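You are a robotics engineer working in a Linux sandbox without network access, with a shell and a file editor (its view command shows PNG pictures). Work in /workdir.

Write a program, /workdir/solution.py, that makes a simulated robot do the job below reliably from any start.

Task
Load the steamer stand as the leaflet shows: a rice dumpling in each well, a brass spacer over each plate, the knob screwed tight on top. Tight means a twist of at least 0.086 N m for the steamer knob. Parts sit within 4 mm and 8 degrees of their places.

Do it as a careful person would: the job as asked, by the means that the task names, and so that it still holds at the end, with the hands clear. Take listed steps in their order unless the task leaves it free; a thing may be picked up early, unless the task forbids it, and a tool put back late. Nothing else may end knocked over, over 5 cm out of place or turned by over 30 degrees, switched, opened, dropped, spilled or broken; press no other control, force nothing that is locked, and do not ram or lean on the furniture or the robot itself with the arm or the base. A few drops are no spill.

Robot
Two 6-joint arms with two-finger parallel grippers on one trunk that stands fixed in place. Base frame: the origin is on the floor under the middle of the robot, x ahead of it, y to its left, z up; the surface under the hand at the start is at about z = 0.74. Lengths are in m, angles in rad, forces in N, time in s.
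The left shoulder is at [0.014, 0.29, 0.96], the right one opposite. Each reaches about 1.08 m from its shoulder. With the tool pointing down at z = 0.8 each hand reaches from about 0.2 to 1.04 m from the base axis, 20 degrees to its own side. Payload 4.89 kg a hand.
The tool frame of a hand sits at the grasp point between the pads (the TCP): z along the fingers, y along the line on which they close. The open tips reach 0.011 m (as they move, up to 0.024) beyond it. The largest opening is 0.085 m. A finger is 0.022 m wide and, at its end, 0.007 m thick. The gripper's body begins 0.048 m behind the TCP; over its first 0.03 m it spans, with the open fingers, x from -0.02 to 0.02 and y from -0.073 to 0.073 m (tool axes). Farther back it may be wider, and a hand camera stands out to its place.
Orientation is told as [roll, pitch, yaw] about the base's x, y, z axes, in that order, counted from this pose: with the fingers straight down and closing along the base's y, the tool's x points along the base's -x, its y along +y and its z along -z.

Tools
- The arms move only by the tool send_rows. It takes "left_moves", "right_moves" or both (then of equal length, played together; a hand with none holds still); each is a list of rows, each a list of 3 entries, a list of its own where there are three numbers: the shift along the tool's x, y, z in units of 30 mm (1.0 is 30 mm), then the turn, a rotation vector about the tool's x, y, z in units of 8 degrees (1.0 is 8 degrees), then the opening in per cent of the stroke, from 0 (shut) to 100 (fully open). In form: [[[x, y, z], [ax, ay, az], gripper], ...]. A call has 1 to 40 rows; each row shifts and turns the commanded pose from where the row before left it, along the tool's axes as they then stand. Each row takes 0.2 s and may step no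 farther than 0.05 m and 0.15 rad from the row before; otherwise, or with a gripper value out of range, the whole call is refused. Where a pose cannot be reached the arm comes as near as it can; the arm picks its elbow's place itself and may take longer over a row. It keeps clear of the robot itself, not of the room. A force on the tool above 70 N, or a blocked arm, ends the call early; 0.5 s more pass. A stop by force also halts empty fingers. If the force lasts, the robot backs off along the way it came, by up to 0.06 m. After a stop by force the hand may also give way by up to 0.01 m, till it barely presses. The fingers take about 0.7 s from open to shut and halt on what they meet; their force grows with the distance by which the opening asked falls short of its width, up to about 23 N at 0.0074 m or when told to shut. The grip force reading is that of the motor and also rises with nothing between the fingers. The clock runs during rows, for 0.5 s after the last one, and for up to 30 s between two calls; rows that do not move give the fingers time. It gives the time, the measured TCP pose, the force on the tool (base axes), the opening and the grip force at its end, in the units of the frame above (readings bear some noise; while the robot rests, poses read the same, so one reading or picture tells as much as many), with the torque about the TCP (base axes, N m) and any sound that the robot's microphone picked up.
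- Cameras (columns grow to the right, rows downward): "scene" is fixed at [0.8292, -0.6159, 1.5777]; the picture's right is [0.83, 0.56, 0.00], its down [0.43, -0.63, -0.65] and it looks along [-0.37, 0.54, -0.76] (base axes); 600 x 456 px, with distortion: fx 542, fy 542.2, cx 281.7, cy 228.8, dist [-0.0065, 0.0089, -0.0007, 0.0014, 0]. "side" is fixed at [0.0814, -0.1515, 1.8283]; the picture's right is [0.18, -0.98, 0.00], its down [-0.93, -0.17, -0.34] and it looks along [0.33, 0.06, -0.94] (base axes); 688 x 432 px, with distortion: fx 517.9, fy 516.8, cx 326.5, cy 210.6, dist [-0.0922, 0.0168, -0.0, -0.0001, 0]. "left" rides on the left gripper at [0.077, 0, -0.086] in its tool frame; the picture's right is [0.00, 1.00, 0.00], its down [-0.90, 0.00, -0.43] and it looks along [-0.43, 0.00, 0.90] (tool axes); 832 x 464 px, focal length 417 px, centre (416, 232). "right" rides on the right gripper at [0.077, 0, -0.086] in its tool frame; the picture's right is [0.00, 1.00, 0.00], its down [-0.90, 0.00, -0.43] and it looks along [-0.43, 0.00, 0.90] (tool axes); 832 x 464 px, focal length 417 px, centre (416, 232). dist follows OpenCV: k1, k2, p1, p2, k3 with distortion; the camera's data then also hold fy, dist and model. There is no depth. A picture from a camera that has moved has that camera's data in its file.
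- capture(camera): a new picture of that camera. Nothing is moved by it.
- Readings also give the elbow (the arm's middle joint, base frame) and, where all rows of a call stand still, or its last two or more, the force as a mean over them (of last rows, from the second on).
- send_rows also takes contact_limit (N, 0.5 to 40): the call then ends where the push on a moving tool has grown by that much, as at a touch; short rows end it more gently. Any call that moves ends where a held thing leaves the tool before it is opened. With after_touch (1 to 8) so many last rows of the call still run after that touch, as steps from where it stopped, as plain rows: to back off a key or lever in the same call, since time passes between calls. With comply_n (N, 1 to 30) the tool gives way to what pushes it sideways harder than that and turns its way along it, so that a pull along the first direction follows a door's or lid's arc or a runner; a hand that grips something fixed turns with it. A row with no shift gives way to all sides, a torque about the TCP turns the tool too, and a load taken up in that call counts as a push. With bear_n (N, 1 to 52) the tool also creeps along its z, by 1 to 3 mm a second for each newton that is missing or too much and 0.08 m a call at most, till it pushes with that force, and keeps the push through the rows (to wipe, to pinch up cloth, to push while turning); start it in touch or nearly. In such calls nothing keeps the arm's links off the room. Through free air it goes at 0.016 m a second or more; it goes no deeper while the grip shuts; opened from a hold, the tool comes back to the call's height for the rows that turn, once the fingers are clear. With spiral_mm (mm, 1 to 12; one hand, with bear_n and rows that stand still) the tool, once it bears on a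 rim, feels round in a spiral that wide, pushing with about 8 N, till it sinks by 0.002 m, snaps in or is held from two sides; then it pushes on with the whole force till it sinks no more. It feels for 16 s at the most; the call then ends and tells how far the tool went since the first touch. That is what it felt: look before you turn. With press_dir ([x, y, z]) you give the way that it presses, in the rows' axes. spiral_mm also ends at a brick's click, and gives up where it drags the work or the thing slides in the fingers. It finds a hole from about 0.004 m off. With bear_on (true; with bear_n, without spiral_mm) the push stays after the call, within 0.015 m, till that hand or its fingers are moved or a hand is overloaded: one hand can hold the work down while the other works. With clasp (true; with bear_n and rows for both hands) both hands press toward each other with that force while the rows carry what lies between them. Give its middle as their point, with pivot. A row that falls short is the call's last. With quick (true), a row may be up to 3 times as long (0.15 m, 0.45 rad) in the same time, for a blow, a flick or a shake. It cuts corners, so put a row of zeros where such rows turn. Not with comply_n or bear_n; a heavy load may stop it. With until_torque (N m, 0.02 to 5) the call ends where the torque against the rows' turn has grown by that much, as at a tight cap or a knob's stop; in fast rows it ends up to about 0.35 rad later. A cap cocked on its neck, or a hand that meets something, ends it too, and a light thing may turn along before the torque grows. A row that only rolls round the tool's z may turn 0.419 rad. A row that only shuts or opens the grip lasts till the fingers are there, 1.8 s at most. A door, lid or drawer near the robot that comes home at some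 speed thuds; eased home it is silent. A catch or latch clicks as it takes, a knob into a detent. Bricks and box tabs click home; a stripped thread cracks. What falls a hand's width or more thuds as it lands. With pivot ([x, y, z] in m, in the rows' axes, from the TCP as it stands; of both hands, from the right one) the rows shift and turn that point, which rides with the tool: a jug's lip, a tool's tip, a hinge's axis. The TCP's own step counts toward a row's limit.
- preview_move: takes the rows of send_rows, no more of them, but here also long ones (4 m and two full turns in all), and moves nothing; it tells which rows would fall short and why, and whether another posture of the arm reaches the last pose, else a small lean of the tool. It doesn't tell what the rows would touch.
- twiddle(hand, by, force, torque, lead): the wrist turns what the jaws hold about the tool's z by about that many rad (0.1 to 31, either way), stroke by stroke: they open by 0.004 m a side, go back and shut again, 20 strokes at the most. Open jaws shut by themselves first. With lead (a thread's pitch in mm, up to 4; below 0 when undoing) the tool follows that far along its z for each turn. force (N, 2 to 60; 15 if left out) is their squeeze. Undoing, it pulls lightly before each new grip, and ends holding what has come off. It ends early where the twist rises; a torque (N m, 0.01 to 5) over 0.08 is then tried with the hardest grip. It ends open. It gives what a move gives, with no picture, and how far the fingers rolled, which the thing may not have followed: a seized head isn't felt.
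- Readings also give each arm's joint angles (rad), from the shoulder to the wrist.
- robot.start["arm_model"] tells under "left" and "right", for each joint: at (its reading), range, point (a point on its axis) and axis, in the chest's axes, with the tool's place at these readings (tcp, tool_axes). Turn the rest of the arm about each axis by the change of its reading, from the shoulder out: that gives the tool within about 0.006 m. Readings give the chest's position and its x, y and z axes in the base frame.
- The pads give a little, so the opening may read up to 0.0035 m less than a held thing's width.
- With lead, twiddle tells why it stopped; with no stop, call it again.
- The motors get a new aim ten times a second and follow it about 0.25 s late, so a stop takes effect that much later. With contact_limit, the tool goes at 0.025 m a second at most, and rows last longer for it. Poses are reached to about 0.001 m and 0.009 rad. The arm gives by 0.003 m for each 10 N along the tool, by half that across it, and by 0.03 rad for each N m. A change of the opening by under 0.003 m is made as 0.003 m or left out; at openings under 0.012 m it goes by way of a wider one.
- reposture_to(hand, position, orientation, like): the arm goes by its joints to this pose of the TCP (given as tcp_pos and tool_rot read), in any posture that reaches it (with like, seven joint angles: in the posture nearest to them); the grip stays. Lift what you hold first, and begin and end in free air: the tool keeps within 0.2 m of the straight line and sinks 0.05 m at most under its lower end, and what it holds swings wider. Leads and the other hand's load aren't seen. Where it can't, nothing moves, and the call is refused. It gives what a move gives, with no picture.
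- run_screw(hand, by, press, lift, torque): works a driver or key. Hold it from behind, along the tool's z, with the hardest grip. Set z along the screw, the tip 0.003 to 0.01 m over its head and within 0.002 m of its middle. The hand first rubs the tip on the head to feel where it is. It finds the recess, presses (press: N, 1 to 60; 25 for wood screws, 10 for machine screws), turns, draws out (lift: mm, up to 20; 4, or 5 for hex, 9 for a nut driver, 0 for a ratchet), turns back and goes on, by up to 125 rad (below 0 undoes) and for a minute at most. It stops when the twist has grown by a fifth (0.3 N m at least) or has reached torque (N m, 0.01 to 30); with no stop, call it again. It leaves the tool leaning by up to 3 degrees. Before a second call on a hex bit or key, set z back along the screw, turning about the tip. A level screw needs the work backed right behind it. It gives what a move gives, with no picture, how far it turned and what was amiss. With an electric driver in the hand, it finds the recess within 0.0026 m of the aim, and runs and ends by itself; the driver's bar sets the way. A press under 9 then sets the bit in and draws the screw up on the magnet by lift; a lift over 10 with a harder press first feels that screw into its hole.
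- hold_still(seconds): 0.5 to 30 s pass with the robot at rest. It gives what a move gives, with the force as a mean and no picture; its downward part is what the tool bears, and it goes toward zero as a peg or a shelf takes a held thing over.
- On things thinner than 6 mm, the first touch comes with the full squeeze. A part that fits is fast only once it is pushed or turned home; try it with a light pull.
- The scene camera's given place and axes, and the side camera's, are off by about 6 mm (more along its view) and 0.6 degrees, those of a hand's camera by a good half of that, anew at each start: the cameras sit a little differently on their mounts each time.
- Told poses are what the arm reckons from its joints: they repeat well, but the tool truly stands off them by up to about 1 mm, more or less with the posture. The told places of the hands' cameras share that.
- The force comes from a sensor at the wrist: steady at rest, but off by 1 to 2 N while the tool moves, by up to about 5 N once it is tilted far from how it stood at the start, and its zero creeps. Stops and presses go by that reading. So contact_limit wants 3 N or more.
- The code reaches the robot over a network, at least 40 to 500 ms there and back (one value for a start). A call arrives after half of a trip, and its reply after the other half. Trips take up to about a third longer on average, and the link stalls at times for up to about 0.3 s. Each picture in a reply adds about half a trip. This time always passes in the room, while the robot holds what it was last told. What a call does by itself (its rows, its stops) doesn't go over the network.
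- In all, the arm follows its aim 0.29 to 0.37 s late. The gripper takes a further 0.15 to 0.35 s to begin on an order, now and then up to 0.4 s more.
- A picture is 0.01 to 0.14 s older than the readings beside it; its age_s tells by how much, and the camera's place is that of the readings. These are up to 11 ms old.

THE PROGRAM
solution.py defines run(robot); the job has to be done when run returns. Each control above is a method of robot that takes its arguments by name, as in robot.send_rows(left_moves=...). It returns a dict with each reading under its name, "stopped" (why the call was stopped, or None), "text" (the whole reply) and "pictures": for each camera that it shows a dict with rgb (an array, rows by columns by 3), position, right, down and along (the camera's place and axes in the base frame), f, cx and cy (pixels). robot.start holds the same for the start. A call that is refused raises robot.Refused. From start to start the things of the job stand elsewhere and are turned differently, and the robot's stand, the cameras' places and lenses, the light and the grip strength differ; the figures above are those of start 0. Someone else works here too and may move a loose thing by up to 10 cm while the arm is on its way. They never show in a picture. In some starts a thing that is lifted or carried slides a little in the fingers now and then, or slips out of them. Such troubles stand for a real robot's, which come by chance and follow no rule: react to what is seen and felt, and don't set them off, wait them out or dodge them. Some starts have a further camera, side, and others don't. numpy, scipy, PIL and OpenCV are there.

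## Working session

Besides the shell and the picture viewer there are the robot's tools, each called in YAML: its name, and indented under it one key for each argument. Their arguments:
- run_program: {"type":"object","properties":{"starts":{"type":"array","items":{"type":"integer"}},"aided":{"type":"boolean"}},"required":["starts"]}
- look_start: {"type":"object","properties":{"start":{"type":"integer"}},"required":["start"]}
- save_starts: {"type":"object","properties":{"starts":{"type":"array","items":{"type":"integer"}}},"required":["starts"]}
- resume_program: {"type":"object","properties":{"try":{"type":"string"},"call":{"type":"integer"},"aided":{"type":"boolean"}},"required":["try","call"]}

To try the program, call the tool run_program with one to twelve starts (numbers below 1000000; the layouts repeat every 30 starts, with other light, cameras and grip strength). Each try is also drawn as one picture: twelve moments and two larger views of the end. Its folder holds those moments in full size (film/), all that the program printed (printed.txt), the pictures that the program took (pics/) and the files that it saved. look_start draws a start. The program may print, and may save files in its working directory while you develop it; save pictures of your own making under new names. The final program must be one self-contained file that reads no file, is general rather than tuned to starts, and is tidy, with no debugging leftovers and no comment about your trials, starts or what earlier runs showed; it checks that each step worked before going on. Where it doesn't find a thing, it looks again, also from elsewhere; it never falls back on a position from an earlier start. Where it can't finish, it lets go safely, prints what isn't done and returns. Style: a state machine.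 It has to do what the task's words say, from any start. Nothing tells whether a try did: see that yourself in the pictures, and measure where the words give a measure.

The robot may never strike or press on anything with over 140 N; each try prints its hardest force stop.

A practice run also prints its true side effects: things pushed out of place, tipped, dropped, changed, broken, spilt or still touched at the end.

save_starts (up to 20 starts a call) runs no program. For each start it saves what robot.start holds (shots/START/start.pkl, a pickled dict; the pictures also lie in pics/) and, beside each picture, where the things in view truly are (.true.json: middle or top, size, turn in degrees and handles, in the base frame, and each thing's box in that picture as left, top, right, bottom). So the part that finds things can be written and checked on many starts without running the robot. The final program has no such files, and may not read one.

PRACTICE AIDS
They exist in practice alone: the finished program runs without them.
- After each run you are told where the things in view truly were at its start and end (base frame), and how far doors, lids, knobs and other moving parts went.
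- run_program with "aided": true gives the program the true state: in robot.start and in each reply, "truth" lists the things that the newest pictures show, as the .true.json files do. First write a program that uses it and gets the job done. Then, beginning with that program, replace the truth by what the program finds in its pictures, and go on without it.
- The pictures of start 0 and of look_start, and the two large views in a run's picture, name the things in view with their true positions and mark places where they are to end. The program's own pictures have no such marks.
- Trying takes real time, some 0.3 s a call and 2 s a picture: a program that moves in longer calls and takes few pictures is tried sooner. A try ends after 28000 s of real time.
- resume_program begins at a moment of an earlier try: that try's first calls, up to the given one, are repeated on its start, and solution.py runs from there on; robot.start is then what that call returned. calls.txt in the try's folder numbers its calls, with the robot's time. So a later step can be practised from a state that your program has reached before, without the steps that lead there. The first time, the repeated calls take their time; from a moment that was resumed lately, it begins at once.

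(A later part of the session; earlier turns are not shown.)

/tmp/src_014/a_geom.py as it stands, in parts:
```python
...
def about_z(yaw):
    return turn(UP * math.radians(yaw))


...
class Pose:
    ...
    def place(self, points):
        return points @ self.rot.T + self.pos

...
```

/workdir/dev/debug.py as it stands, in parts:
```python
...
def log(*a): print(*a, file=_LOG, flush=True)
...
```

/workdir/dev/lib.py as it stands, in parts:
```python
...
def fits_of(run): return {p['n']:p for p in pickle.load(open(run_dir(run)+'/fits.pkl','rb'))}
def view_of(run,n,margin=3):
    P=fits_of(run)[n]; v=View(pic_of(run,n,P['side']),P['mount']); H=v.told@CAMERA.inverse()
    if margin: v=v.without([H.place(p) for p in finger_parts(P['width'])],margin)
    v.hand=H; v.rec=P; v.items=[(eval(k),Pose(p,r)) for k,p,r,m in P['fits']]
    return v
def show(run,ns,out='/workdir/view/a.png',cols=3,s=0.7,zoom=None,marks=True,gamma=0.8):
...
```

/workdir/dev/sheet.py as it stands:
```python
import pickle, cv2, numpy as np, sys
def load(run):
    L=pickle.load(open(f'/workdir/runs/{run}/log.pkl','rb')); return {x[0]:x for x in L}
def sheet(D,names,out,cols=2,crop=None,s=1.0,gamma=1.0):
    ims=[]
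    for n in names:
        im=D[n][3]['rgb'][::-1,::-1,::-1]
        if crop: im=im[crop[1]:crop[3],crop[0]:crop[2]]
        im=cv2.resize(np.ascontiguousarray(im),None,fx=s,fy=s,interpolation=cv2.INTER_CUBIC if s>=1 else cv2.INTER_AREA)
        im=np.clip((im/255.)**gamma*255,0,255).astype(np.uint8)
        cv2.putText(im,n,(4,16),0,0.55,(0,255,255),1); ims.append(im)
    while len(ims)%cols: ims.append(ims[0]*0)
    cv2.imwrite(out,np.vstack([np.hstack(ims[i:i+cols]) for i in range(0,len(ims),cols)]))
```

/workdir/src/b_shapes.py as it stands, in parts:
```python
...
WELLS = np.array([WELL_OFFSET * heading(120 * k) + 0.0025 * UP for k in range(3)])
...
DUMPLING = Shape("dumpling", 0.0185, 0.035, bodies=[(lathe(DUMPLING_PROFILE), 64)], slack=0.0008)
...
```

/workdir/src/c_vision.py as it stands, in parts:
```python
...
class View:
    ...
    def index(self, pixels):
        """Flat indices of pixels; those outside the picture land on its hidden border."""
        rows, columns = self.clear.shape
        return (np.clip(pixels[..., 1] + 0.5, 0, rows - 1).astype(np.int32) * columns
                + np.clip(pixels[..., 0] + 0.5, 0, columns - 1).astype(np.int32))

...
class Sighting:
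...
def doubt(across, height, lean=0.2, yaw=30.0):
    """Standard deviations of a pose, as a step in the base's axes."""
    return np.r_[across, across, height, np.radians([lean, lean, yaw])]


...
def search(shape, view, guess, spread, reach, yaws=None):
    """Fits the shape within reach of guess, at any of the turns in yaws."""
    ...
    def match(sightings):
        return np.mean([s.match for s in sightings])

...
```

```bash
cd /workdir; cat src/e_scene.py
```

```text
# ---------------------------------------------------------------- what stands on the table

CALIBRATION_VIEWS = ((0, -20, 0.30), (65, 5, 0.32), (125, -10, 0.30), (-15, 20, 0.36), (-65, 5, 0.32))
ROBOT_FRONT = np.array([[0.16, y, TABLE + z] for y in np.arange(-0.6, 0.6, 0.02) for z in (0.04, 0.07)])


def middle_of(sighting):
    tumble = TUMBLES.get(sighting.shape.name)
    return tumble.middle(sighting.pose) if tumble else sighting.pose.pos


def distinct(sightings):
    """Of sightings in one place, the best; brass is taken for nothing else."""
    kept = []
    for s in sorted(sightings, key=lambda s: -s.match - (s.shape.name == "spacer")):
        if all(apart(middle_of(s), middle_of(t)) > 0.6 * (s.shape.radius + t.shape.radius) for t in kept):
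            kept.append(s)
    return kept


class Scene:
    """What is known of the things on the table, and the looks that keep it up to date."""

    def __init__(self, hands):
        self.hands = hands
        self.plates = 0         # plates on the rod
        self.top = None         # pose of the top plate, or of the bare stand
        self.dumplings = {}     # sightings of the dumplings in the top plate's wells
        self.leaflet = None     # points on the leaflet behind the stand
        self.tray = None
        self.area = {}          # where each hand last found loose parts
        self.things = []        # sightings of the loose parts
        self.upright = None     # once a part may have fallen: the places of those known to stand upright

    def other(self, hand):
        return self.hands["right" if hand.side == "left" else "left"]

    @property
    def top_shape(self):
        return PLATES_ON_ROD[self.plates - 1] if self.plates else STAND

    @property
    def top_foot(self):
        return TIER_FEET[self.plates - 1] if self.plates else TABLE

    def on_stack(self, point):
        return self.plates > 0 and apart(point, self.top.pos) < PLATE.radius

    def floor_at(self, point):
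        """The level on which a part would stand at this point."""
        if self.on_stack(point):
            off = min(apart(point, well) for well in self.top.place(WELLS))
            return self.top.pos[2] + min(WELLS[0, 2] + off ** 2 / 0.064, 0.012)
        if self.tray is None:
            return (TABLE + TRAY_FLOOR) / 2
        x, y, _ = self.tray.local(point)
        return TRAY_FLOOR if -0.1905 < x < 0.1115 and abs(y) < 0.1205 else TABLE

    def well_inside_tray(self, point):
        """The nearest point that lies a good way inside the tray's rim."""
        if self.tray is None or self.on_stack(point):
            return point
        return self.tray.place(np.clip(self.tray.local(point), (-0.14, -0.07, -1), (0.06, 0.07, 1)))

    def free_spot(self, part):
        """A place on the tray with room all round."""
        obstacles = self.obstacles(part)
        spots = level_grid(0.2, 0.02) + middle_of(part)
        spots = [self.well_inside_tray(spot) for spot in spots if not self.on_stack(spot)]
        best = max(spots, key=lambda spot: min(np.linalg.norm((obstacles - spot)[:, :2], axis=1).min(), 0.07)
                   - 0.1 * apart(spot, (0.55, -0.25)) - 0.05 * apart(spot, middle_of(part)))
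        return at_height(best, self.floor_at(best))

    def obstacles(self, but=None):
        """Points on all that stands about."""
        things = [s for s in self.things + list(self.dumplings.values()) if s is not but]
        points = [s.pose.place(SKINS[s.shape.name]) for s in things]
        points += [SKINS["plate"] + at_height(self.top.pos, foot) for foot in TIER_FEET[:self.plates]]
        points += [SKINS["stand"] + at_height(self.top.pos, TABLE), ROBOT_FRONT]
        return np.vstack(points + ([self.tray.place(SKINS["tray"])] if self.tray else []))

    def trusts(self, s):
        """Whether the part is known to stand upright."""
        return (self.upright is None or s.shape is PLATE
                or s.pose.lean < 20 and any(apart(s.pose.pos, place) < 0.003 for place in self.upright))

    def distrust(self, part):
        """The part may have fallen over, and so may any other that is next seen in a new place."""
        if part.shape.name not in TUMBLES:
            return
        if self.upright is None:
            self.upright = [s.pose.pos for s in self.things]
        self.upright = [place for place in self.upright if apart(place, part.pose.pos) > 0.01]

    # ------------------------------------------------------------ the stack

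    def sight_top(self, hand, view):
        """The top of the stack where it is thought to be, or None."""
        spread = doubt(0.004, 0.001 if hand.calibrated else 0.006, 0.5)
        sighting = search(self.top_shape, view, self.top, spread, 0.012, (-6, -3, 0, 3, 6) if self.plates else None)
        unmoved = sighting.match > 0.55 and sighting.shown > 0.15 and apart(sighting.pose.pos, self.top.pos) < 0.004
        return sighting if unmoved or convinces(sighting) else None

    def note_top(self, hand, sightings):
        """Takes the stack's pose from the last sighting and from those that agree with it."""
        last = sightings[-1]
        sightings = [s for s in sightings if np.linalg.norm(s.pose.pos - last.pose.pos) < 0.003]
        guess = Pose(at_height(last.pose.pos, self.top_foot), about_z(last.pose.yaw))
        self.top = fuse(sightings, guess, doubt(0.01, 0.0008, 0.3))[0] if hand.calibrated else guess

    def seek_stack(self, hand, first):
        """Looks over the table till the stack is found, and returns a view of it."""
        for point in self.lookouts(hand, first):
            wide = self.overview(hand, point)
            for found in detect(self.top_shape, wide, self.top_foot, 0.006)[:4] if wide else []:
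                view = self.overview(hand, at_height(found.pose.pos, self.top_foot) - (0.05, 0, 0), 0.34) or wide
                sighting = search(self.top_shape, view, found.pose, doubt(0.004, 0.006, 0.5), 0.012)
                if convinces(sighting) and shows_rod(view, sighting.pose.pos, self.top_foot):
                    self.note_top(hand, [sighting])
                    return view
        raise Defeat("the stand is not to be seen")

    def survey_leaflet(self, hand):
        stand = at_height(self.top.pos, TABLE)
        view = self.overview(hand, stand + (0.08, 0, 0)) or hand.look()
        self.leaflet = find_leaflet(view, stand).place(SKINS["leaflet"])
        for each in self.hands.values():
            each.keep_off = self.leaflet

    def view_stack(self, hand):
        """Measures the stack from right above and returns that view."""
        self.other(hand).park()
        yaw = hand.neutral(hand.pose) + np.clip(hand.twist(hand.pose), -90, 90)
        view = hand.watch(self.top.pos, max(0.24, ROD_TOP + 0.18 - self.top_foot), -18, yaw)
        sighting = view and self.sight_top(hand, view)
        if not sighting:
            return self.seek_stack(hand, self.top.pos)
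        self.note_top(hand, [sighting])
        return view

    def read_wells(self, view):
        """Notes the dumplings in the top plate's wells."""
        found = [search(DUMPLING, view, Pose(well), doubt(0.004, 0.0003), 0.009) for well in self.top.place(WELLS)]
        self.dumplings = {well: s for well, s in enumerate(found) if convinces(s)}

    def badly_seated(self):
        return [s for well, s in self.dumplings.items() if apart(s.pose.pos, self.top.place(WELLS[well])) > 0.0033]

    def strays(self, hand, name):
        """Parts of this kind that have fallen on the top plate."""
        view = self.view_stack(hand)
        taken = [self.top.pos] + [self.top.place(WELLS[well]) for well in self.dumplings]
        deck = self.top.pos[2] + 0.008
        found = detect(TUMBLES[name].shape, view, deck, 0.005) + detect_fallen(TUMBLES[name], view, deck)
        return distinct([s for s in found if s.match > 0.62 and self.on_stack(middle_of(s))
                         and all(apart(middle_of(s), place) > 0.016 for place in taken)])

    # ------------------------------------------------------------ the table

    def lookouts(self, hand, first):
        """Points of the table to look at, beginning with first."""
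        grid = [np.array([x, y * hand.sign, TABLE]) for x in (0.38, 0.60, 0.82) for y in (0.46, 0.22, -0.02, -0.22)]
        return [at_height(first, TABLE)] + sorted(grid, key=lambda point: apart(point, first))

    def overview(self, hand, point, distance=0.42):
        """A view from above, with the other hand out of the way; None if the point is too far off."""
        self.other(hand).park()
        return hand.watch(point, distance, -20, 0)

    def calibrate(self, hand, shape, pose):
        """Finds how the camera really sits on the hand, from several views of a plate."""
        sightings = []
        middle = hand.neutral(Pose(pose.pos, tool(0)))
        for yaw, tilt, distance in CALIBRATION_VIEWS:
            view = hand.look_from(raised(hand.viewpoint(pose.pos + 0.012 * UP, distance, tilt, middle + yaw)))
            if view:
                sightings.append(search(shape, view, pose, doubt(0.01, 0.006, 3), 0.016, (-3, 0, 3)))
        sightings = [s for s in sightings if s.spots >= 10]
        if len(sightings) < 3:
            raise Trouble("the plate is no longer where it was")
        guess = Pose(pose.pos, swing(pose.rot[:, 2], UP) @ pose.rot) if pose.lean < 3 else pose
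        spread = doubt(0.01, 0.01, 0.3 if pose.lean < 3 else 5)
        _, mount, worst = fuse(sightings, guess, spread, np.repeat([0.004, 0.006], 3))
        if worst > 0.0012:
            raise Trouble("the views of the plate do not agree")
        hand.mount, hand.calibrated = mount, True

    def survey_tray(self, hand, view, point):
        """Notes the tray's pose; the first time, it looks again to get the whole tray into the picture."""
        tray = find_tray(view)
        green = np.argwhere(is_green(view.smooth) & (view.clear > 0))[:, ::-1]
        if self.tray is None and len(green) > 2000:
            middle = (tray.pos if tray else np.median(view.on_level(green, TABLE), 0)) - (0.05, 0, 0)
            if tray is None or apart(middle, point) > 0.03:
                view = self.overview(hand, middle) or view
                tray = find_tray(view)
        if tray:
            self.tray, self.area[hand.side] = tray, tray.place(np.array([-0.05, 0, 0]))
        return view

    def survey(self, hand, point, name):
        """Notes the loose parts about this point that the hand has to do with."""
        view, self.things = self.overview(hand, point), []
        if not view:
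            return
        if name == "plate":
            found = detect(PLATE, view.without([self.leaflet], 2), BOARD_TOP - 0.002, 0.006)
            self.things = [s for s in found if apart(s.pose.pos, self.top.pos) > 0.07]
            return
        stack = lathe([(0.078, TABLE), (0.078, self.top_foot + 0.03)], 24) + at_height(self.top.pos, 0)
        view = self.survey_tray(hand, view, point).without([stack, self.leaflet], 2)
        for s in distinct([s for shape in (DUMPLING, SPACER, KNOB) for s in detect(shape, view, TRAY_FLOOR - 0.001)]):
            foot = view.on_level(view.project(s.pose.pos), self.floor_at(s.pose.pos))
            self.things.append(fit(s.shape, view, Pose(foot, s.pose.rot), doubt(0.003, 0.0005)))
        if self.upright is not None and not any(s.shape.name == name and self.trusts(s) for s in self.things):
            self.things = distinct(self.things + detect_fallen(TUMBLES[name], view, TRAY_FLOOR - 0.001))

    def confirm(self, hand, faint):
        """Whether a faintly seen part shows again from nearer by. Its place is then taken from that look."""
        for yaw in (50, -40):
            view = hand.watch(middle_of(faint), 0.26, -10, yaw)
            close = view and search(faint.shape, view, faint.pose, doubt(0.003, 0.0005), 0.008)
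            if not close or close.match < 0.6 or not convinces(close):
                continue
            if faint.shape.name != "dumpling" or is_plain(faint) or is_plain(close):
                faint.pose, faint.match = close.pose, close.match
                return True
        return False

    def low_views(self, hand, part):
        """Up to three views of the part from low down and from different sides."""
        target, obstacles, options = middle_of(part), self.obstacles(part), []
        for yaw in range(-180, 180, 15):
            for tilt in (35, 22):
                pose = hand.viewpoint(target, 0.20, tilt, yaw)
                gap = min(clearance(pose.shifted(UP * h), FULL_OPENING, FULL_OPENING, obstacles)
                          for h in (0, 0.03, 0.06, 0.09))
                if hand.suits(pose) and gap > 0.012:
                    ahead = Pose(target, swing(UP, unit(pose.place(CAMERA.pos) - target))).local(obstacles)
                    hiding = np.sum((np.linalg.norm(ahead[:, :2], axis=1) < 0.02) & (ahead[:, 2] > 0))
                    options.append((min(hiding / 15, 4) - tilt / 10 + abs(hand.twist(pose)) / 200, yaw, pose))
        chosen = []
        for spacing, wanted in ((50, 3), (25, 2), (10, 2)):
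            for _, yaw, pose in sorted(options, key=lambda option: option[0]):
                if len(chosen) < wanted and all(abs(wrap(yaw - yaw_of(other))) > spacing for other in chosen):
                    chosen += [pose] if hand.reaches(hand.route(pose)) else []
        return list(filter(None, map(hand.look_from, sorted(chosen, key=hand.twist))))
```

```bash
cd /workdir; tail -1 runs/035_start21/log.txt; ls runs/035_start21 runs/035_start21/film; cat dev/lib.py; cat dev/debug.py
```

```text
JUDGE plates [(0.766, 0, 0), (0.812, 0, 0), (0.858, 2, 0)] dumplings [(np.float64(0.8), 0), (np.float64(2.5), 3), (np.float64(0.9), 2), (np.float64(0.3), 0), (np.float64(0.9), 0), (np.float64(0.6), 0), (np.float64(1.7), 2), (np.float64(0.9), 0), (np.float64(6.7), 11)] spacers [(0.789, 1.0, 0), (0.835, 1.4, 0), (0.881, 1.0, 0)]
runs/035_start21:
calls.txt
film
film.png
fits.pkl
log.txt
pics
printed.txt
solution.py

runs/035_start21/film:
00_0s.png
01_38s.png
02_80s.png
03_120s.png
04_179s.png
05_254s.png
06_397s.png
07_547s.png
08_713s.png
09_847s.png
10_1037s.png
11_1152s.png
import sys, pickle, glob, time, types
sys.path.insert(0,'/workdir/dev')
import numpy as np
np.set_printoptions(precision=2,suppress=True,linewidth=170)
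_src=''.join(open(f).read() for f in sorted(glob.glob('/workdir/src/*.py')))
exec(compile(_src,'solution','exec'))
from sheet import load
def draw(view, items, crop=None, s=2, gamma=0.8, label=''):
    im=np.clip((view.rgb[:,:,::-1]/255.)**gamma*255,0,255).astype(np.uint8)
    im=im.copy(); edge=cv2.morphologyEx(view.clear,cv2.MORPH_GRADIENT,np.ones((2,2),np.uint8))>0; im[edge]=(255,128,0)
    im=cv2.resize(im,None,fx=s,fy=s,interpolation=cv2.INTER_CUBIC)
    for shape,pose in items:
        _,px,_=view.edges_of(shape,pose)
        for u in px: cv2.circle(im,tuple(np.round(np.clip((u+.5)*s-.5,-9999,9999)).astype(int).tolist()),1,(0,0,255),-1)
        for u in view.project(pose.place(shape.spots)): cv2.circle(im,tuple(np.round(np.clip((u+.5)*s-.5,-9999,9999)).astype(int).tolist()),int(4*s),(0,255,0),1)
    if crop is not None:
        cx,cy,w,h=crop; im=cv2.getRectSubPix(im,(int(w*s),int(h*s)),(float(int(cx*s)),float(int(cy*s))))
    im=np.ascontiguousarray(im[::-1,::-1]); cv2.putText(im,label,(4,14),0,0.45,(0,255,255),1)
    return im
def tile(ims,out,cols):
    ims=list(ims)
    while len(ims)%cols: ims.append(ims[0]*0)
    cv2.imwrite(out,np.vstack([np.hstack(ims[i:i+cols]) for i in range(0,len(ims),cols)]))
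def truths(rec,name): return [t for t in rec[4] if t['name']==name]
def tpose(t,h): return Pose(np.array(t['centre'])-UP*h/2, about_z(t['yaw']+90))
CAM=Pose(np.array([0.077,0,-0.0866]),Rotation.from_matrix(np.array([[0,1,0],[-0.903,0,-0.429],[-0.429,0,0.903]]).T).as_matrix())
MOUNTS=pickle.load(open('/workdir/dev/mounts.pkl','rb'))
def mview(rec,m,margin=4):
    v=View(rec[3],m); H=v.told@CAM.inverse()
    if margin:
        v=v.without([H.place(p) for p in finger_parts(rec[2][rec[1]+'_gripper_width'])],margin)
    v.hand=H
    return v
import json, os
def run_dir(r): return glob.glob(f'/workdir/runs/{r}')[0]
def pic_of(run,n,side=None):
    F=[f for f in sorted(glob.glob(f'{run_dir(run)}/pics/*.png'),key=lambda f:int(os.path.basename(f).split('_')[0])) if not os.path.basename(f).startswith('000') and f.endswith(('left.png','right.png'))]
    N=sorted(fits_of(run)); f=F[len(F)-len(N)+N.index(n)]; j=json.load(open(f[:-4]+'.json'))
    j['rgb']=cv2.imread(f)[:,:,::-1]; return j
def fits_of(run): return {p['n']:p for p in pickle.load(open(run_dir(run)+'/fits.pkl','rb'))}
def view_of(run,n,margin=3):
    P=fits_of(run)[n]; v=View(pic_of(run,n,P['side']),P['mount']); H=v.told@CAMERA.inverse()
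    if margin: v=v.without([H.place(p) for p in finger_parts(P['width'])],margin)
    v.hand=H; v.rec=P; v.items=[(eval(k),Pose(p,r)) for k,p,r,m in P['fits']]
    return v
def show(run,ns,out='/workdir/view/a.png',cols=3,s=0.7,zoom=None,marks=True,gamma=0.8):
    ims=[]
    for n in ns:
        r,n=(run,n) if isinstance(n,int) else n
        v=view_of(r,n); lab=f"{r} #{n} {v.rec['state']}"
        crop=(416,232,740,464) if not zoom else (*v.project(v.items[0][1].place(UP*.012)),zoom,zoom)
        ims.append(draw(v,v.items if marks else [],crop,s,gamma,lab))
    tile(ims,out,cols)


# ======== dev only ========
import pickle, time, json, traceback
np.set_printoptions(precision=1, suppress=True, linewidth=200)
_LOG = open('log.txt', 'w'); _ST = {'n': 0, 'truth': [], 't': 0, 'pics': []}
def log(*a): print(*a, file=_LOG, flush=True)
class _Robot:
    def __init__(s, r): s._r = r; s.start = r.start; s.Refused = r.Refused
    def __getattr__(s, name):
        f = getattr(s._r, name)
        def call(**kw):
            r = f(**kw); _ST['n'] += 1
            if r.get('truth'): _ST['truth'] = r['truth']
            _ST['t'] = r.get('time_s', _ST['t'])
            if name == 'hold_still': log(f"    #{_ST['n']} still g={r['right_gripper_force']} T={r['right_torque'][2]} {r.get('heard') or ''}")
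            elif name == 'preview_move':
                if 'fall short' in r['text']: log('    preview:', r['text'][:150])
            elif name != 'capture':
                sd = 'left' if 'left_moves' in kw or kw.get('hand') == 'left' else 'right'
                extra = {k: v for k, v in r.items() if not k.startswith(('left_', 'right_', 'chest')) and 'joints allow' not in k and not k.startswith(('head pan', 'stopped in')) and k not in ('text', 'pictures', 'truth', 'time_s') and v is not None}
                opts = {k: v for k, v in kw.items() if not k.endswith('_moves') and k != 'press_dir'}
                log(f"    #{_ST['n']} t={_ST['t']} {sd[0]} {np.array(r[sd+'_tcp_pos'])*1000} w={r[sd+'_gripper_width']*1000:.1f} g={r[sd+'_gripper_force']} Fz={r[sd+'_force'][2]}" + (f" T={r[sd+'_torque'][2]}" if 'bear_on' in kw else ''), *[f'{k}={v}' for k, v in opts.items()], str(extra).replace('; the commanded pose is now the measured one', '').replace('the force on the tool changed by as much as was asked', 'TOUCH') if extra else '')
            return r
        return call
def _near(shape, pose):
    name = {'plate': 'steamer plate', 'dumpling': 'rice dumpling', 'spacer': 'brass spacer', 'stand': 'steamer stand'}.get(shape.name, 'knob')
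    c = pose.place(UP * shape.height / 2)
    T = [t for t in _ST['truth'] if name in t['name']]
    if not T: return ''
    t = min(T, key=lambda t: np.linalg.norm(t['centre'] - c))
    return f"err={(c - t['centre']) * 1000} tilt={t['tilt']}" + (f" dyaw={wrap(pose.yaw - t['yaw'] - 90, 120):.1f}" if shape.name == 'plate' else '')
def _desc(s): return f"{s.shape.name} m={s.match:.2f} sh={s.shown:.2f} sp={s.spots} p={s.pose.pos*1000} lean={s.pose.lean:.1f} {_near(s.shape, s.pose)}"
_look0 = Hand.look
def _look(self, *a, **k):
    v = _look0(self, *a, **k); v.tag = _ST['n']
    log(f"    #{_ST['n']} look {self.side} yaw={bearing(self.pose.rot[:,1])-90:.0f}")
    _ST['pics'].append(dict(n=_ST['n'], side=self.side, mount=self.mount, width=self.width, cal=self.calibrated, fits=[], state=_ST.get('state')))
    return v
Hand.look = _look
_best0, _detect0 = best_fit, detect
def best_fit(shape, view, *a, **k):
    s = _best0(shape, view, *a, **k)
    if not _ST.get('quiet'):
        log('      fit', _desc(s), 'OK' if convinces(s) else 'no'); _rec(s)
    return s
def _rec(s):
    key = [k for k, v in globals().items() if v is s.shape] or [f'PLATES_ON_ROD[{PLATES_ON_ROD.index(s.shape)}]' if s.shape in PLATES_ON_ROD else f'TUMBLES["{s.shape.name}"].shape']
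    _ST['pics'][-1]['fits'].append((key[0], s.pose.pos, s.pose.rot, s.match))
def detect(shape, view, *a, **k):
    _ST['quiet'] = True; F = _detect0(shape, view, *a, **k); _ST['quiet'] = False
    log('      detect', shape.name, ' '.join(f'{s.match:.2f}@{s.pose.pos[0]:.3f},{s.pose.pos[1]:.3f}' for s in F))
    for s in F: _rec(s)
    return F
def _wrap_state(name):
    C = Loader if hasattr(Loader, name) else Scene; f = getattr(C, name)
    def g(me, *a, **k):
        self = _ST['L']; sc = self.scene
        _ST['state'] = f'{name} {self.label}'; log(f"{name} [{self.label}] t={_ST['t']} call={_ST['n']} cpu={time.process_time():.0f}")
        try: r = f(me, *a, **k)
        except Exception as e: log('  !!', type(e).__name__, e); raise
        if name == 'plan' and self.grasp is not None: log(f"      grasp p={self.grasp.pos*1000} yaw={bearing(self.grasp.rot[:,1])-90:.0f} twist={self.hand.twist(self.grasp):.0f} well={self.well} seat_yaw={wrap(sc.top.yaw+self.seat_yaw):.0f} gap={1000*clearance(self.grasp,self.grip.open_to,self.grip.width,sc.obstacles(self.part)):.1f}")
        if name == 'survey_leaflet': log('      leaflet', (sc.leaflet[176] - sc.top.pos) * 1000)
        if name == 'calibrate': log('      mount', a[0].mount * 1000)
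        if name == 'check_wells' and sc.dumplings: log('      wells', {w: (s.pose.pos - sc.top.place(WELLS[w])) * 1000 for w, s in sc.dumplings.items()}, 'last', self.well, f'{wrap(sc.top.yaw + self.seat_yaw):.0f}')
        return r
    g.__name__ = name; setattr(C, name, g)
for _n in _STATES: _wrap_state(_n) if hasattr(Loader, _n) or hasattr(Scene, _n) else None
_held0, _top0 = Loader.sight_held, Scene.note_top
def _held(self, view):
    before = self.held; _held0(self, view); d = (self.hand.pose @ self.held).step_from(self.hand.pose @ before)
    log(f"      held {self.held.pos*1000} moved {d[:3]*1000} {np.degrees(d[3:])} {_near(self.shape, self.hand.pose @ self.held)}")
def _top(self, hand, S):
    _top0(self, hand, S); log(f"      top {self.top.pos*1000} yaw={self.top.yaw:.1f} {_near(self.top_shape, self.top)}")
Loader.sight_held, Scene.note_top = _held, _top
_att0, _fallen0 = attitude, detect_fallen
def attitude(tumble, views, point):
    _ST['quiet'] = True; pose, m = _att0(tumble, views, point); _ST['quiet'] = False
    log(f"      attitude m={m:.2f} lean={pose.lean:.0f} az={bearing(pose.rot[:,2]):.0f} at {tumble.middle(pose)*1000} {_near(tumble.shape, pose)}")
    for P in _ST['pics'][-len(views):]: P['fits'].append((f'TUMBLES["{tumble.shape.name}"].shape', pose.pos, pose.rot, m)); P['point'] = point
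    return pose, m
def detect_fallen(tumble, view, z):
    F = _fallen0(tumble, view, z)
    log('      fallen', tumble.shape.name, ' '.join(f'{s.match:.2f}@{middle_of(s)[0]:.3f},{middle_of(s)[1]:.3f}' for s in distinct(F))); return F
def _hook(L): pass
def _judge(robot, L):
    T = []
    for cam in ('scene', 'side'):
        try: T += [t for t in robot.capture(camera=cam).get('truth') or [] if not any(np.allclose(t['centre'], u['centre'], atol=2e-3) and t['name'] == u['name'] for u in T)]
        except Exception: pass
    of = lambda n: sorted([t for t in T if t['name'] == n], key=lambda t: t['centre'][2])
    P = of('steamer plate')
    if not P: return
    c = np.array(P[0]['centre']); wells = [Pose(np.array(p['centre']) - 0.014 * UP, about_z(p['yaw'] + 90)).place(WELLS) for p in P]
    log('JUDGE plates', [(p['centre'][2], round(wrap(p['yaw'] - P[0]['yaw'] - 60 * k, 120)), p['tilt']) for k, p in enumerate(P)],
        'dumplings', [(round(1000 * np.linalg.norm(np.vstack(wells) + 0.0175 * UP - d['centre'], axis=1).min(), 1), d['tilt']) for d in of('rice dumpling')],
        'spacers', [(s['centre'][2], round(1000 * apart(s['centre'], c), 1), s['tilt']) for s in of('brass spacer')])
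def _resume(L, step, plates, top, yaw, left, right, back):
    sc = L.scene; L.step = step; sc.plates = plates; sc.top = Pose(np.array(top) / 1000, about_z(yaw))
    for h, m in ((L.hands['left'], left), (L.hands['right'], right)):
        if m: h.mount, h.calibrated = np.array(m) / 1000, True
    sc.leaflet = Pose(at_height(sc.top.pos, TABLE) + (back, 0, 0)).place(SKINS['leaflet'])
    for h in L.hands.values(): h.keep_off = sc.leaflet
    sc.area = {side: sc.top.pos + (-0.02, 0.27 * hand.sign, 0) for side, hand in L.hands.items()}
    L.find_stand = L.find_part
def run(robot):
    if 'arm_model' not in robot.start:
        print('no arm_model'); robot.start['arm_model'] = {s: {'point': [[0.06, 0.42 * k, 0]]} for s, k in (('left', 1), ('right', -1))}
    L = _ST['L'] = Loader(_Robot(robot)); _hook(L)
    try: L.run(); _judge(robot, L)
    except Exception: log(traceback.format_exc()); print(traceback.format_exc()[-900:])
    finally: pickle.dump(_ST['pics'], open('fits.pkl', 'wb'))
```

```bash
cd /workdir; cat > /tmp/a.py <<'E'
exec(open('/workdir/dev/lib.py').read())
R='035_start21'
show(R,[541,556,564,577,596],s=0.85,cols=2,marks=False)
F=fits_of(R)
top=Pose(np.array([0.3753,0.0542,0.8444]),about_z(-144.3))
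for n in (541,554,556,564,577,596):
    v=view_of(R,n)
    for w,well in enumerate(top.place(WELLS)):
        s=search(DUMPLING,v,Pose(well),doubt(0.004,0.0003),0.009)
        print(n,w,f'{s.match:.2f} sh={s.shown:.2f}',(s.pose.pos-well)*1000)
E
python3 /tmp/a.py
```

```text
541 0 0.89 sh=1.00 [-0.19 -0.35  0.09]
541 1 0.81 sh=1.00 [ 0.26 -0.6   0.1 ]
541 2 0.94 sh=1.00 [ 0.16 -0.29  0.06]
554 0 0.94 sh=0.52 [ 1.11 -0.07  0.1 ]
554 1 0.81 sh=1.00 [ 1.63 -0.22  0.16]
554 2 0.81 sh=1.00 [1.39 0.52 0.2 ]
556 0 0.97 sh=0.52 [0.83 0.81 0.05]
556 1 0.75 sh=1.00 [ 3.82  0.7  -0.25]
556 2 0.86 sh=1.00 [1.13 1.24 0.17]
564 0 0.91 sh=1.00 [0.63 0.6  0.25]
564 1 0.92 sh=1.00 [1.04 0.72 0.2 ]
564 2 0.80 sh=1.00 [0.81 1.25 0.2 ]
577 0 0.97 sh=1.00 [-0.36 -0.52  0.17]
577 1 0.85 sh=0.95 [ 0.15 -0.35  0.09]
577 2 0.87 sh=0.81 [-0.01  0.18  0.03]
596 0 0.91 sh=1.00 [4.47 5.39 0.3 ]
596 1 0.50 sh=0.88 [1.24 1.68 0.04]
596 2 0.92 sh=1.00 [0.25 1.32 0.07]
```

View /workdir/view/a.png

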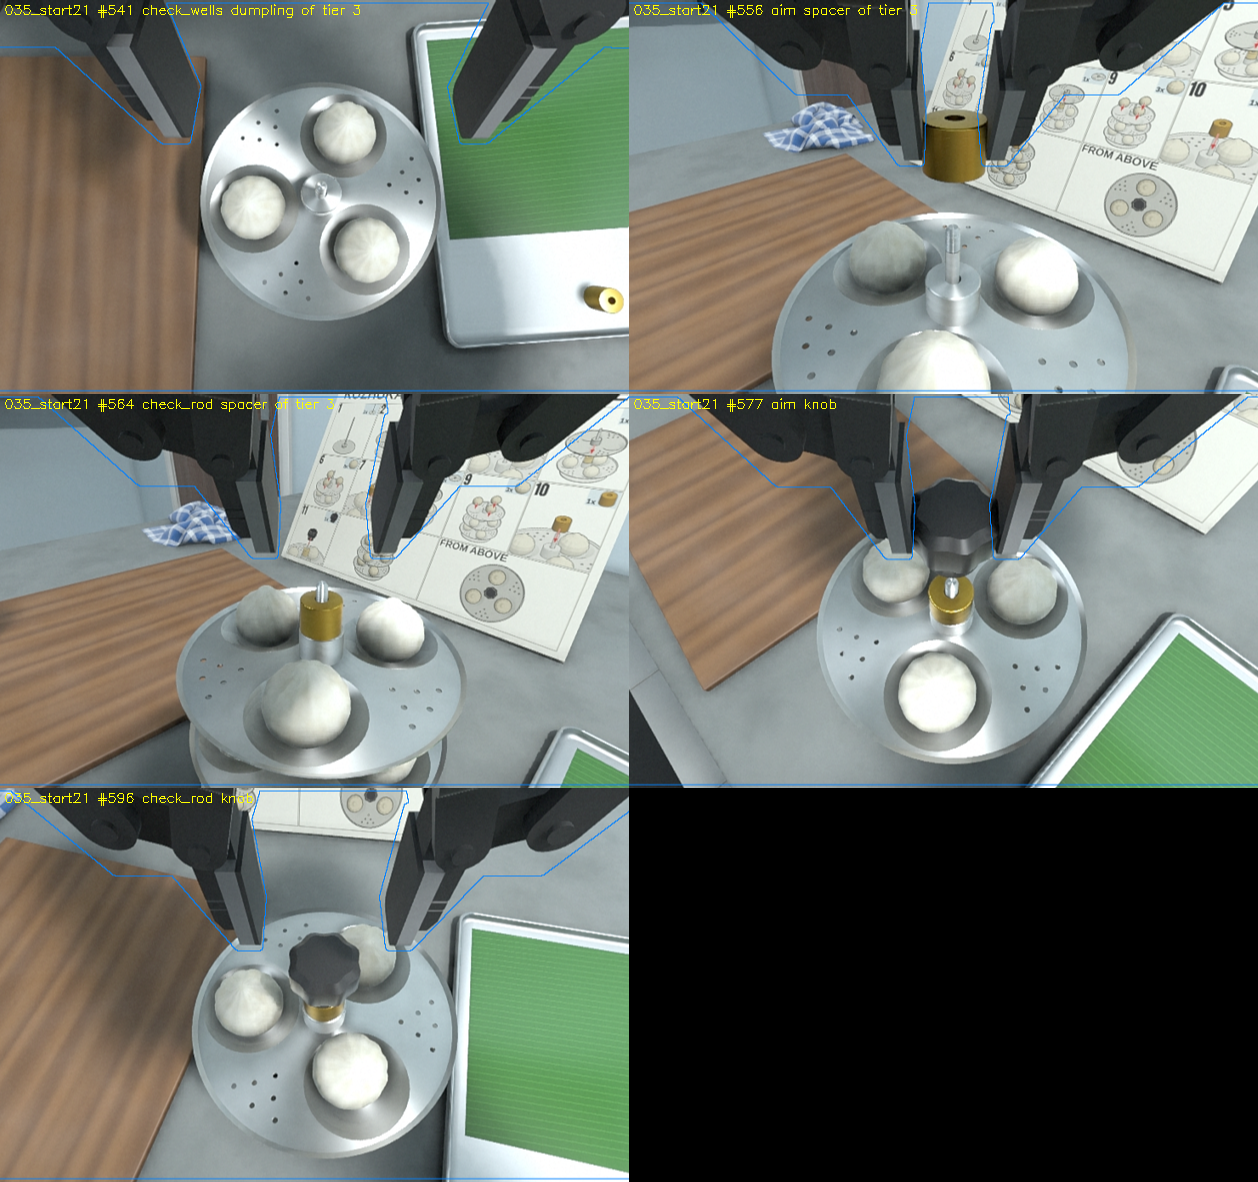

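```bash
cd /workdir; grep -n "^ *58[0-9]\|^ *59[0-9]" runs/035_start21/calls.txt | cut -c1-260; grep "#584" runs/035_start21/log.txt; cat runs/035_start21/printed.txt | tail -30; cat src/d_hand.py
```

```text
580:580 950.5 s send_rows
581:581 992.6 s twiddle
582:582 1036.8 s twiddle
583:583 1080.8 s twiddle
584:584 1130.5 s twiddle
585:585 1131.7 s hold_still
586:586 1132.9 s hold_still
587:587 1134.2 s hold_still
588:588 1136.4 s send_rows
589:589 1138.3 s send_rows
590:590 1139.6 s send_rows
591:591 1141.0 s send_rows
592:592 1142.3 s send_rows
593:593 1143.6 s send_rows
594:594 1145.1 s send_rows
595:595 1146.6 s send_rows
596:596 1146.8 s capture
597:597 1151.2 s send_rows
598:598 1151.4 s capture
599:599 1151.8 s capture
    #584 t=1130.5 r [374.9  54.9 931. ] w=43.6 g=0.1 Fz=0.4 hand=right by=10 force=15 torque=0.09 lead=1.0 {'stopped': 'the twist at the wrist rose to the torque asked for', 'fingers rolled': 7.662, 'strokes': 5}
plate of tier 1: done
dumpling of tier 1: the fingers do not hold the part
dumpling of tier 1: it is off the middle of its well
dumpling of tier 1: done
spacer of tier 1: done
plate of tier 2: done
dumpling of tier 2: done
spacer of tier 2: done
plate of tier 3: the part does not go down to its place
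plate of tier 3: done
dumpling of tier 3: it is first set on a free spot of the tray
dumpling of tier 3: done
spacer of tier 3: done
knob: done
The steamer stand is loaded; the knob was tightened with 0.17 N m.
# ---------------------------------------------------------------- the hands

FULL_OPENING = 0.085
FINGERS_DOWN = np.diag([-1.0, 1.0, -1.0])
CAMERA = Pose(np.array([0.077, 0.0, -0.0866]), turn([0, -0.4435, 0]) @ about_z(90))    # in the tool's axes
WRIST = np.array([0.0, 0.0, -0.242])
TRAVEL_HEIGHT = ROD_TOP + 0.062    # the hand, and what it holds, pass over the stand at this height


class Trouble(Exception):
    """A step went wrong; the program takes stock and tries it again."""


class Defeat(Exception):
    """The job cannot be finished."""


def tool(yaw, tilt=0.0):
    """The tool's axes. A tilt above zero swings the fingers ahead, away from the camera's side."""
    return about_z(yaw) @ about_y(-tilt) @ FINGERS_DOWN


def yaw_of(pose):
    return bearing(pose.rot[:, 1]) - 90


def raised(pose):
    return Pose(at_height(pose.pos, max(pose.pos[2], TRAVEL_HEIGHT)), pose.rot)


def box(x, y, z):
    return np.array([[i, j, k] for i in x for j in y for k in z], float)


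def finger_tip(opening):
    """How far the finger tips reach beyond the TCP."""
    return math.sqrt(0.057 ** 2 - (opening / 2 - 0.0055) ** 2) - 0.034


def finger_parts(opening):
    """The two fingers and their links as convex point sets in the tool's axes."""
    inner, tip = opening / 2, finger_tip(opening)
    pad = np.vstack([box((-0.011, 0.011), (inner, inner + 0.0075), (tip,)),
                     box((-0.011, 0.011), (inner, inner + 0.017), (tip - 0.0375,))])
    link = np.vstack([box((-0.016, 0.016), (inner, inner + 0.027), (tip - 0.041,)),
                      box((-0.0195, 0.0195), (0.0, min(inner + 0.043, 0.073)), (-0.075,))])
    return [part * (1, side, 1) for part in (pad, link) for side in (1, -1)]


def clearance(pose, opening, width, points):
    """How near the points come to the hand while its fingers go from opening to width; below zero they are inside."""
    inner, outer, tip = width / 2, opening / 2, finger_tip(width)
    blocks = np.array([    # least and greatest x, |y| and z
        [(-0.011, inner, tip - 0.010), (0.011, outer + 0.0085, tip)],
        [(-0.011, inner, tip - 0.024), (0.011, outer + 0.0130, tip - 0.010)],
        [(-0.012, inner, tip - 0.042), (0.012, outer + 0.0170, tip - 0.024)],
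        [(-0.020, -1.00, -0.085), (0.020, outer + 0.0450, tip - 0.042)],
        [(-0.0375, -1.0, -0.180), (0.0375, 0.050, -0.085)],
        [(-0.055, -1.00, -0.122), (0.100, 0.030, -0.084)],
        [(-0.070, -1.00, -0.300), (0.070, 0.070, -0.180)]])
    local = pose.local(points)
    local[:, 1] = np.abs(local[:, 1])
    local = local[(local[:, 1] < 0.10) & (np.abs(local[:, 0]) < 0.13) & (local[:, 2] < 0.05)][:, None]
    beyond = np.maximum(blocks[:, 0] - local, local - blocks[:, 1])
    return np.min(np.linalg.norm(np.maximum(beyond, 0), axis=2) + np.minimum(beyond.max(2), 0), initial=0.03)


class Hand:
    """One arm with its gripper and camera."""

    def __init__(self, robot, side):
        self.robot, self.side = robot, side
        self.sign = 1 if side == "left" else -1
        self.base = np.array(robot.start["arm_model"][side]["point"][0])
        self.mount, self.calibrated = np.zeros(6), False
        self.bias = np.zeros(6)    # the camera's account of the tool's pose, less the arm's
        self.keep_off = np.zeros((0, 3))    # points on the leaflet
        self.note(robot.start)
        self.opening = min(self.width, FULL_OPENING)

    def note(self, reply):
        self.reading = Pose(np.array(reply[self.side + "_tcp_pos"], float),
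                            Rotation.from_euler("xyz", reply[self.side + "_tool_rot"]).as_matrix() @ FINGERS_DOWN)
        self.pose = self.reading.stepped(self.bias)
        self.width = reply[self.side + "_gripper_width"]
        self.squeeze = reply[self.side + "_gripper_force"]
        self.torque = reply[self.side + "_torque"][2]

    def look(self, hide_fingers=True):
        view = View(self.robot.capture(camera=self.side)["pictures"][self.side], self.mount)
        self.pose = view.told @ CAMERA.inverse()
        self.bias = self.pose.step_from(self.reading)
        return self.without_fingers(view) if hide_fingers else view

    def without_fingers(self, view):
        return view.without([self.pose.place(part) for part in finger_parts(self.width)], 3 if self.calibrated else 16)

    def neutral(self, pose):
        """The yaw at which the arm's last joint is in the middle of its range."""
        wrist = pose.place(WRIST) - self.base
        return bearing(wrist) + self.sign * math.degrees(math.asin(min(0.134 / math.hypot(*wrist[:2]), 1)))

    def twist(self, pose):
        return wrap(yaw_of(pose) - self.neutral(pose))

    def leeway(self, pose):
        return clearance(pose, FULL_OPENING, 0.0, self.keep_off)

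    def elbow_room(self, pose):
        """How far the wrist is outside the circle round the shoulder in which the arm would meet itself."""
        sideways = pose.rot[:, 2] @ heading(self.neutral(pose) + 90)
        return apart(pose.place(WRIST), self.base) - 0.272 - 0.04 * sideways ** 2

    def suits(self, pose):
        """A quick test: the last joint is off its ends, the wrist off the shoulder and the hand off the leaflet."""
        return abs(self.twist(pose)) < 160 and self.elbow_room(pose) > 0.004 and self.leeway(pose) > 0.01

    def viewpoint(self, target, distance, tilt, yaw):
        """The pose in which the camera looks straight at target."""
        rot = tool(yaw, tilt)
        return Pose(target - rot @ CAMERA.place(UP * distance), rot)

    def path(self, goals, stride):
        """Poses that lead straight from goal to goal, turning the way that the last joint allows."""
        poses = []
        for start, goal in zip([self.pose, *goals], goals):
            first, last = (self.neutral(pose) + self.twist(pose) for pose in (start, goal))
            upright = about_z(-first) @ start.rot
            lean = turn_of(about_z(-last) @ goal.rot @ upright.T)
            angle = math.hypot(math.radians(last - first), np.linalg.norm(lean))
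            count = max(1, math.ceil(max(np.linalg.norm(goal.pos - start.pos), 0.3 * angle) / stride))
            poses += [Pose(start.pos + share * (goal.pos - start.pos),
                           about_z(first + share * (last - first)) @ turn(share * lean) @ upright)
                      for share in np.arange(1, count + 1) / count]
        return poses

    def rows(self, goals, stride):
        poses = self.path(goals, stride)
        steps = [here.inverse() @ there for here, there in zip([self.pose, *poses], poses)]
        return [[(step.pos / 0.03).tolist(), (np.degrees(turn_of(step.rot)) / 8).tolist(), self.percent]
                for step in steps]

    @property
    def percent(self):
        return float(100 * self.opening / FULL_OPENING)

    def reaches(self, goals):
        """Whether the arm can go from goal to goal, and stays off the leaflet."""
        if min(map(self.leeway, self.path(goals, 0.04))) < min(0.003, self.leeway(self.pose)):
            return False
        stride = 0.06
        while len(self.path(goals, stride)) > 40:
            stride *= 1.3
        return "fall short" not in self.robot.preview_move(**{self.side + "_moves": self.rows(goals, stride)})["text"]

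    def send(self, rows, **options):
        """Plays the rows and tells whether the stop that the options ask for has ended them."""
        reply = self.robot.send_rows(**{self.side + "_moves": rows}, **options)
        self.note(reply)
        if any("out of reach" in key for key in reply):
            raise Trouble(f"the {self.side} hand fell short of its pose")
        if reply["stopped"] and (not options or "left the tool" in reply["stopped"]):
            raise Trouble(reply["stopped"])
        return bool(reply["stopped"])

    def move(self, *goals, opening=None, stride=0.04):
        if opening is not None:
            self.opening = opening
        rows = self.rows(goals, stride)
        for first in range(0, len(rows), 40):
            self.send(rows[first:first + 40])

    def feel(self, goal, force, stride=0.005):
        """Goes toward goal till the push grows by force; tells whether it did."""
        return self.send(self.rows([goal], stride)[:40], contact_limit=force)

    def descend(self, goal, force, stride=0.005):
        """Goes down to goal; tells whether it is held up on the way. A touch counts once it is felt twice."""
        while self.feel(goal, force, stride) and self.pose.pos[2] > goal.pos[2] + 0.003:
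            height = self.pose.pos[2]
            if not self.feel(goal, force, 0.002):
                break
            if self.pose.pos[2] > max(height - 0.004, goal.pos[2] + 0.003):
                return True
        return False

    def grip(self, opening):
        self.opening = opening
        for _ in range(3):
            reply = self.robot.send_rows(**{self.side + "_moves": [[[0, 0, 0], [0, 0, 0], self.percent]]})
            self.note(reply)
            if not reply["stopped"]:
                break

    def at_rest(self):
        """The hand with new readings, taken at rest."""
        self.note(self.robot.hold_still(seconds=0.5))
        return self

    def twiddle(self, by, torque):
        """Spins what is between the fingers along its thread. Tells how far, and whether that ended early."""
        reply = self.robot.twiddle(hand=self.side, by=by, force=15, torque=torque, lead=math.copysign(1.0, by))
        self.note(reply)
        self.opening = 0.0 if self.squeeze > 3 else self.width
        return abs(reply.get("fingers rolled", 0.0)), bool(reply["stopped"])

    def pinch(self, opening):
        """Shuts the fingers so that they only just press a soft thing. Each try starts from open fingers."""
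        for narrower in np.arange(7) * 0.0006:
            self.grip(opening - narrower)
            if np.mean([self.at_rest().squeeze for _ in range(5)]) > 0.45:
                return
            self.grip(opening + 0.006)
        raise Trouble("the fingers find nothing to hold")

    def route(self, goal):
        """The way to goal that passes over everything on the table."""
        if apart(goal.pos, self.pose.pos) < 0.01 and np.allclose(goal.rot, self.pose.rot, atol=0.1):
            return [goal]
        return [raised(pose) for pose in (self.pose, goal) if pose.pos[2] < TRAVEL_HEIGHT - 0.005] + [goal]

    def travel(self, goal, opening=None):
        self.move(*self.route(goal), opening=opening)

    def lift(self):
        """Goes straight up to the height of travel; from the edge of the arm's reach it first goes a little aside."""
        shifts = [np.zeros(3)] + [way * heading(yaw) for way in (0.008, 0.025) for yaw in range(0, 360, 45)]
        starts = (self.pose.shifted(shift) for shift in shifts)
        start = next((start for start in starts if self.reaches([start, raised(start)])), self.pose)
        self.move(start, raised(start), stride=0.02)

    def look_from(self, goal):
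        """The view from goal, or None if the arm cannot get there."""
        if not (self.suits(goal) and self.reaches(self.route(goal))):
            return None
        self.travel(goal, FULL_OPENING)
        return self.look()

    def watch(self, target, distance, tilt, yaw):
        """A view of target from above; a more slanting one where the arm is too short, or else None."""
        ways = [(tilt, yaw)] + [(tilt + more, bearing(target - self.base)) for more in (0, 15, 30, 45)]
        views = (self.look_from(raised(self.viewpoint(target, distance, *way))) for way in ways)
        return next(filter(None, views), None)

    def park(self):
        goal = Pose(np.array([0.45, 0.56 * self.sign, TABLE + 0.34]), tool(0))
        if np.linalg.norm(goal.pos - self.pose.pos) > 0.02:
            self.travel(goal)
```

View /workdir/runs/035_start21/film/10_1037s.png

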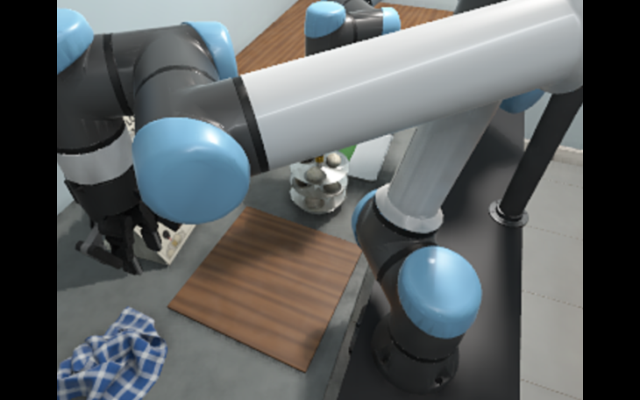

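```bash
cd /workdir; cat > /tmp/b.py <<'E'
import glob,re
import numpy as np
for f in sorted(glob.glob('/workdir/runs/*/log.txt')):
    L=open(f).read().split('\n')
    J=[l for l in L if l.startswith('JUDGE')]
    if not J: continue
    j=J[0].replace('np.float64','')
    D=eval(j[j.index('dumplings')+10:j.index('spacers')])
    W={}
    st=None
    for l in L:
        m=re.match(r'check_wells \[dumpling of tier (\d)',l)
        if m: st=m.group(1)
        if l.strip().startswith('wells {'):
            v=re.findall(r'array\(\[(.*?)\]\)',l)
            W[st]=sorted(round(float(np.hypot(*[float(x) for x in a.split(',')][:2])),1) for a in v)
    print(f.split('/')[-2], len(D), [sorted(d[0] for d in D[i:i+3]) for i in (0,3,6)] if len(D)==9 else [d[0] for d in D], '| seen', [W.get(k) for k in '123'])
E
python3 /tmp/b.py
```

```text
026_start0 9 [[129.1, 139.6, 298.1], [278.0, 301.9, 332.2], [1.0, 1.3, 1.6]] | seen [None, None, None]
026_start1 9 [[0.5, 0.8, 1.4], [0.3, 0.3, 0.5], [0.5, 0.8, 1.3]] | seen [None, None, None]
026_start10 9 [[0.5, 0.8, 1.1], [0.4, 0.6, 0.6], [0.4, 0.6, 1.2]] | seen [None, None, None]
026_start13 9 [[0.4, 0.5, 0.7], [0.6, 0.6, 0.9], [0.4, 0.7, 1.5]] | seen [None, None, None]
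026_start2 9 [[0.7, 1.5, 1.8], [0.5, 0.5, 0.7], [0.5, 0.5, 2.1]] | seen [None, None, None]
026_start4 9 [[0.1, 0.4, 0.5], [0.4, 0.8, 1.0], [0.4, 0.8, 1.2]] | seen [None, None, None]
030_start10 9 [[0.4, 0.6, 0.6], [0.4, 0.6, 0.9], [0.5, 0.7, 1.2]] | seen [None, None, None]
031_start10 5 [0.4, 0.6, 0.5, 0.9, 0.4] | seen [None, None, None]
032_start0 9 [[0.7, 1.2, 1.8], [0.5, 0.7, 1.8], [0.5, 0.7, 1.9]] | seen [[0.7, 1.5, 2.1], [0.6, 1.3, 1.8], [0.4, 0.6, 1.0]]
032_start29 9 [[0.6, 1.6, 2.3], [0.6, 1.2, 1.4], [0.5, 0.7, 1.3]] | seen [[1.3, 2.3, 3.0], [0.7, 0.9, 1.7], [0.1, 0.6, 0.7]]
032_start6 9 [[0.6, 1.6, 2.3], [0.6, 0.6, 1.1], [0.4, 1.2, 1.4]] | seen [[1.3, 2.1, 2.2], [0.6, 0.9, 1.4], [0.3, 0.4, 0.9]]
032_start7 9 [[1.1, 1.1, 2.3], [0.4, 0.6, 1.1], [0.7, 1.1, 1.1]] | seen [[2.1, 2.1, 2.9], [1.0, 1.1, 1.3], [0.4, 0.6, 1.1]]
032_start8 9 [[128.6, 193.5, 268.2], [97.7, 181.8, 296.8], [144.8, 210.0, 281.1]] | seen [None, None, None]
032_start9 9 [[0.5, 0.5, 2.5], [0.6, 0.6, 1.1], [0.5, 0.5, 0.7]] | seen [[0.8, 1.3, 2.5], [0.8, 1.2, 1.3], [0.2, 0.5, 1.0]]
034_start12 9 [[0.4, 1.2, 1.4], [0.4, 0.6, 0.6], [0.4, 0.6, 1.7]] | seen [[0.4, 1.8, 1.8], [0.1, 0.3, 0.6], [0.2, 0.5, 2.0]]
034_start14 9 [[0.4, 0.6, 1.7], [0.5, 0.7, 1.3], [0.5, 0.7, 1.2]] | seen [[0.8, 1.5, 2.6], [0.4, 0.5, 0.9], [0.2, 0.5, 1.1]]
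034_start15 9 [[0.4, 1.0, 1.1], [0.6, 0.7, 0.7], [0.3, 0.4, 0.4]] | seen [[1.3, 1.7, 2.0], [0.6, 0.9, 1.4], [0.5, 1.3, 1.4]]
034_start16 9 [[0.5, 1.1, 1.9], [0.5, 0.7, 1.1], [0.4, 0.5, 0.7]] | seen [[0.4, 1.8, 2.8], [0.5, 0.9, 1.1], [0.0, 0.6, 0.7]]
034_start17 9 [[0.6, 0.7, 0.9], [0.5, 0.6, 0.7], [0.6, 0.6, 0.8]] | seen [[0.8, 0.9, 1.3], [0.4, 0.5, 0.8], [0.3, 0.9, 1.0]]
034_start8 9 [[0.6, 0.6, 0.9], [0.4, 0.9, 1.2], [0.5, 0.7, 1.5]] | seen [[1.6, 2.1, 2.2], [1.0, 1.4, 1.6], [0.4, 1.3, 1.7]]
035_start18 9 [[0.5, 0.9, 1.0], [0.4, 1.0, 1.1], [0.6, 0.7, 1.1]] | seen [[0.6, 0.6, 2.1], [0.4, 0.6, 0.8], [0.2, 1.0, 1.1]]
035_start19 9 [[0.5, 0.5, 0.7], [0.7, 1.1, 1.1], [0.5, 0.5, 1.6]] | seen [[0.9, 1.7, 1.9], [0.7, 1.1, 1.1], [0.6, 1.1, 1.1]]
035_start20 9 [[0.3, 1.1, 1.8], [0.4, 0.9, 1.1], [0.6, 0.6, 0.6]] | seen [[1.4, 1.5, 1.7], [0.7, 0.7, 1.3], [0.1, 0.4, 0.4]]
035_start21 9 [[0.8, 0.9, 2.5], [0.3, 0.6, 0.9], [0.9, 1.7, 6.7]] | seen [[1.0, 2.0, 3.2], [0.6, 1.6, 1.8], [0.3, 0.4, 0.6]]
035_start22 9 [[0.4, 0.7, 0.9], [0.5, 0.9, 1.1], [0.3, 0.5, 1.1]] | seen [[0.4, 1.2, 1.4], [0.5, 0.9, 1.1], [0.4, 0.5, 0.6]]
035_start24 9 [[0.4, 0.4, 0.9], [0.6, 0.6, 0.6], [0.8, 0.8, 1.1]] | seen [[0.2, 0.7, 0.8], [0.6, 0.9, 1.2], [0.6, 0.6, 0.9]]
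```

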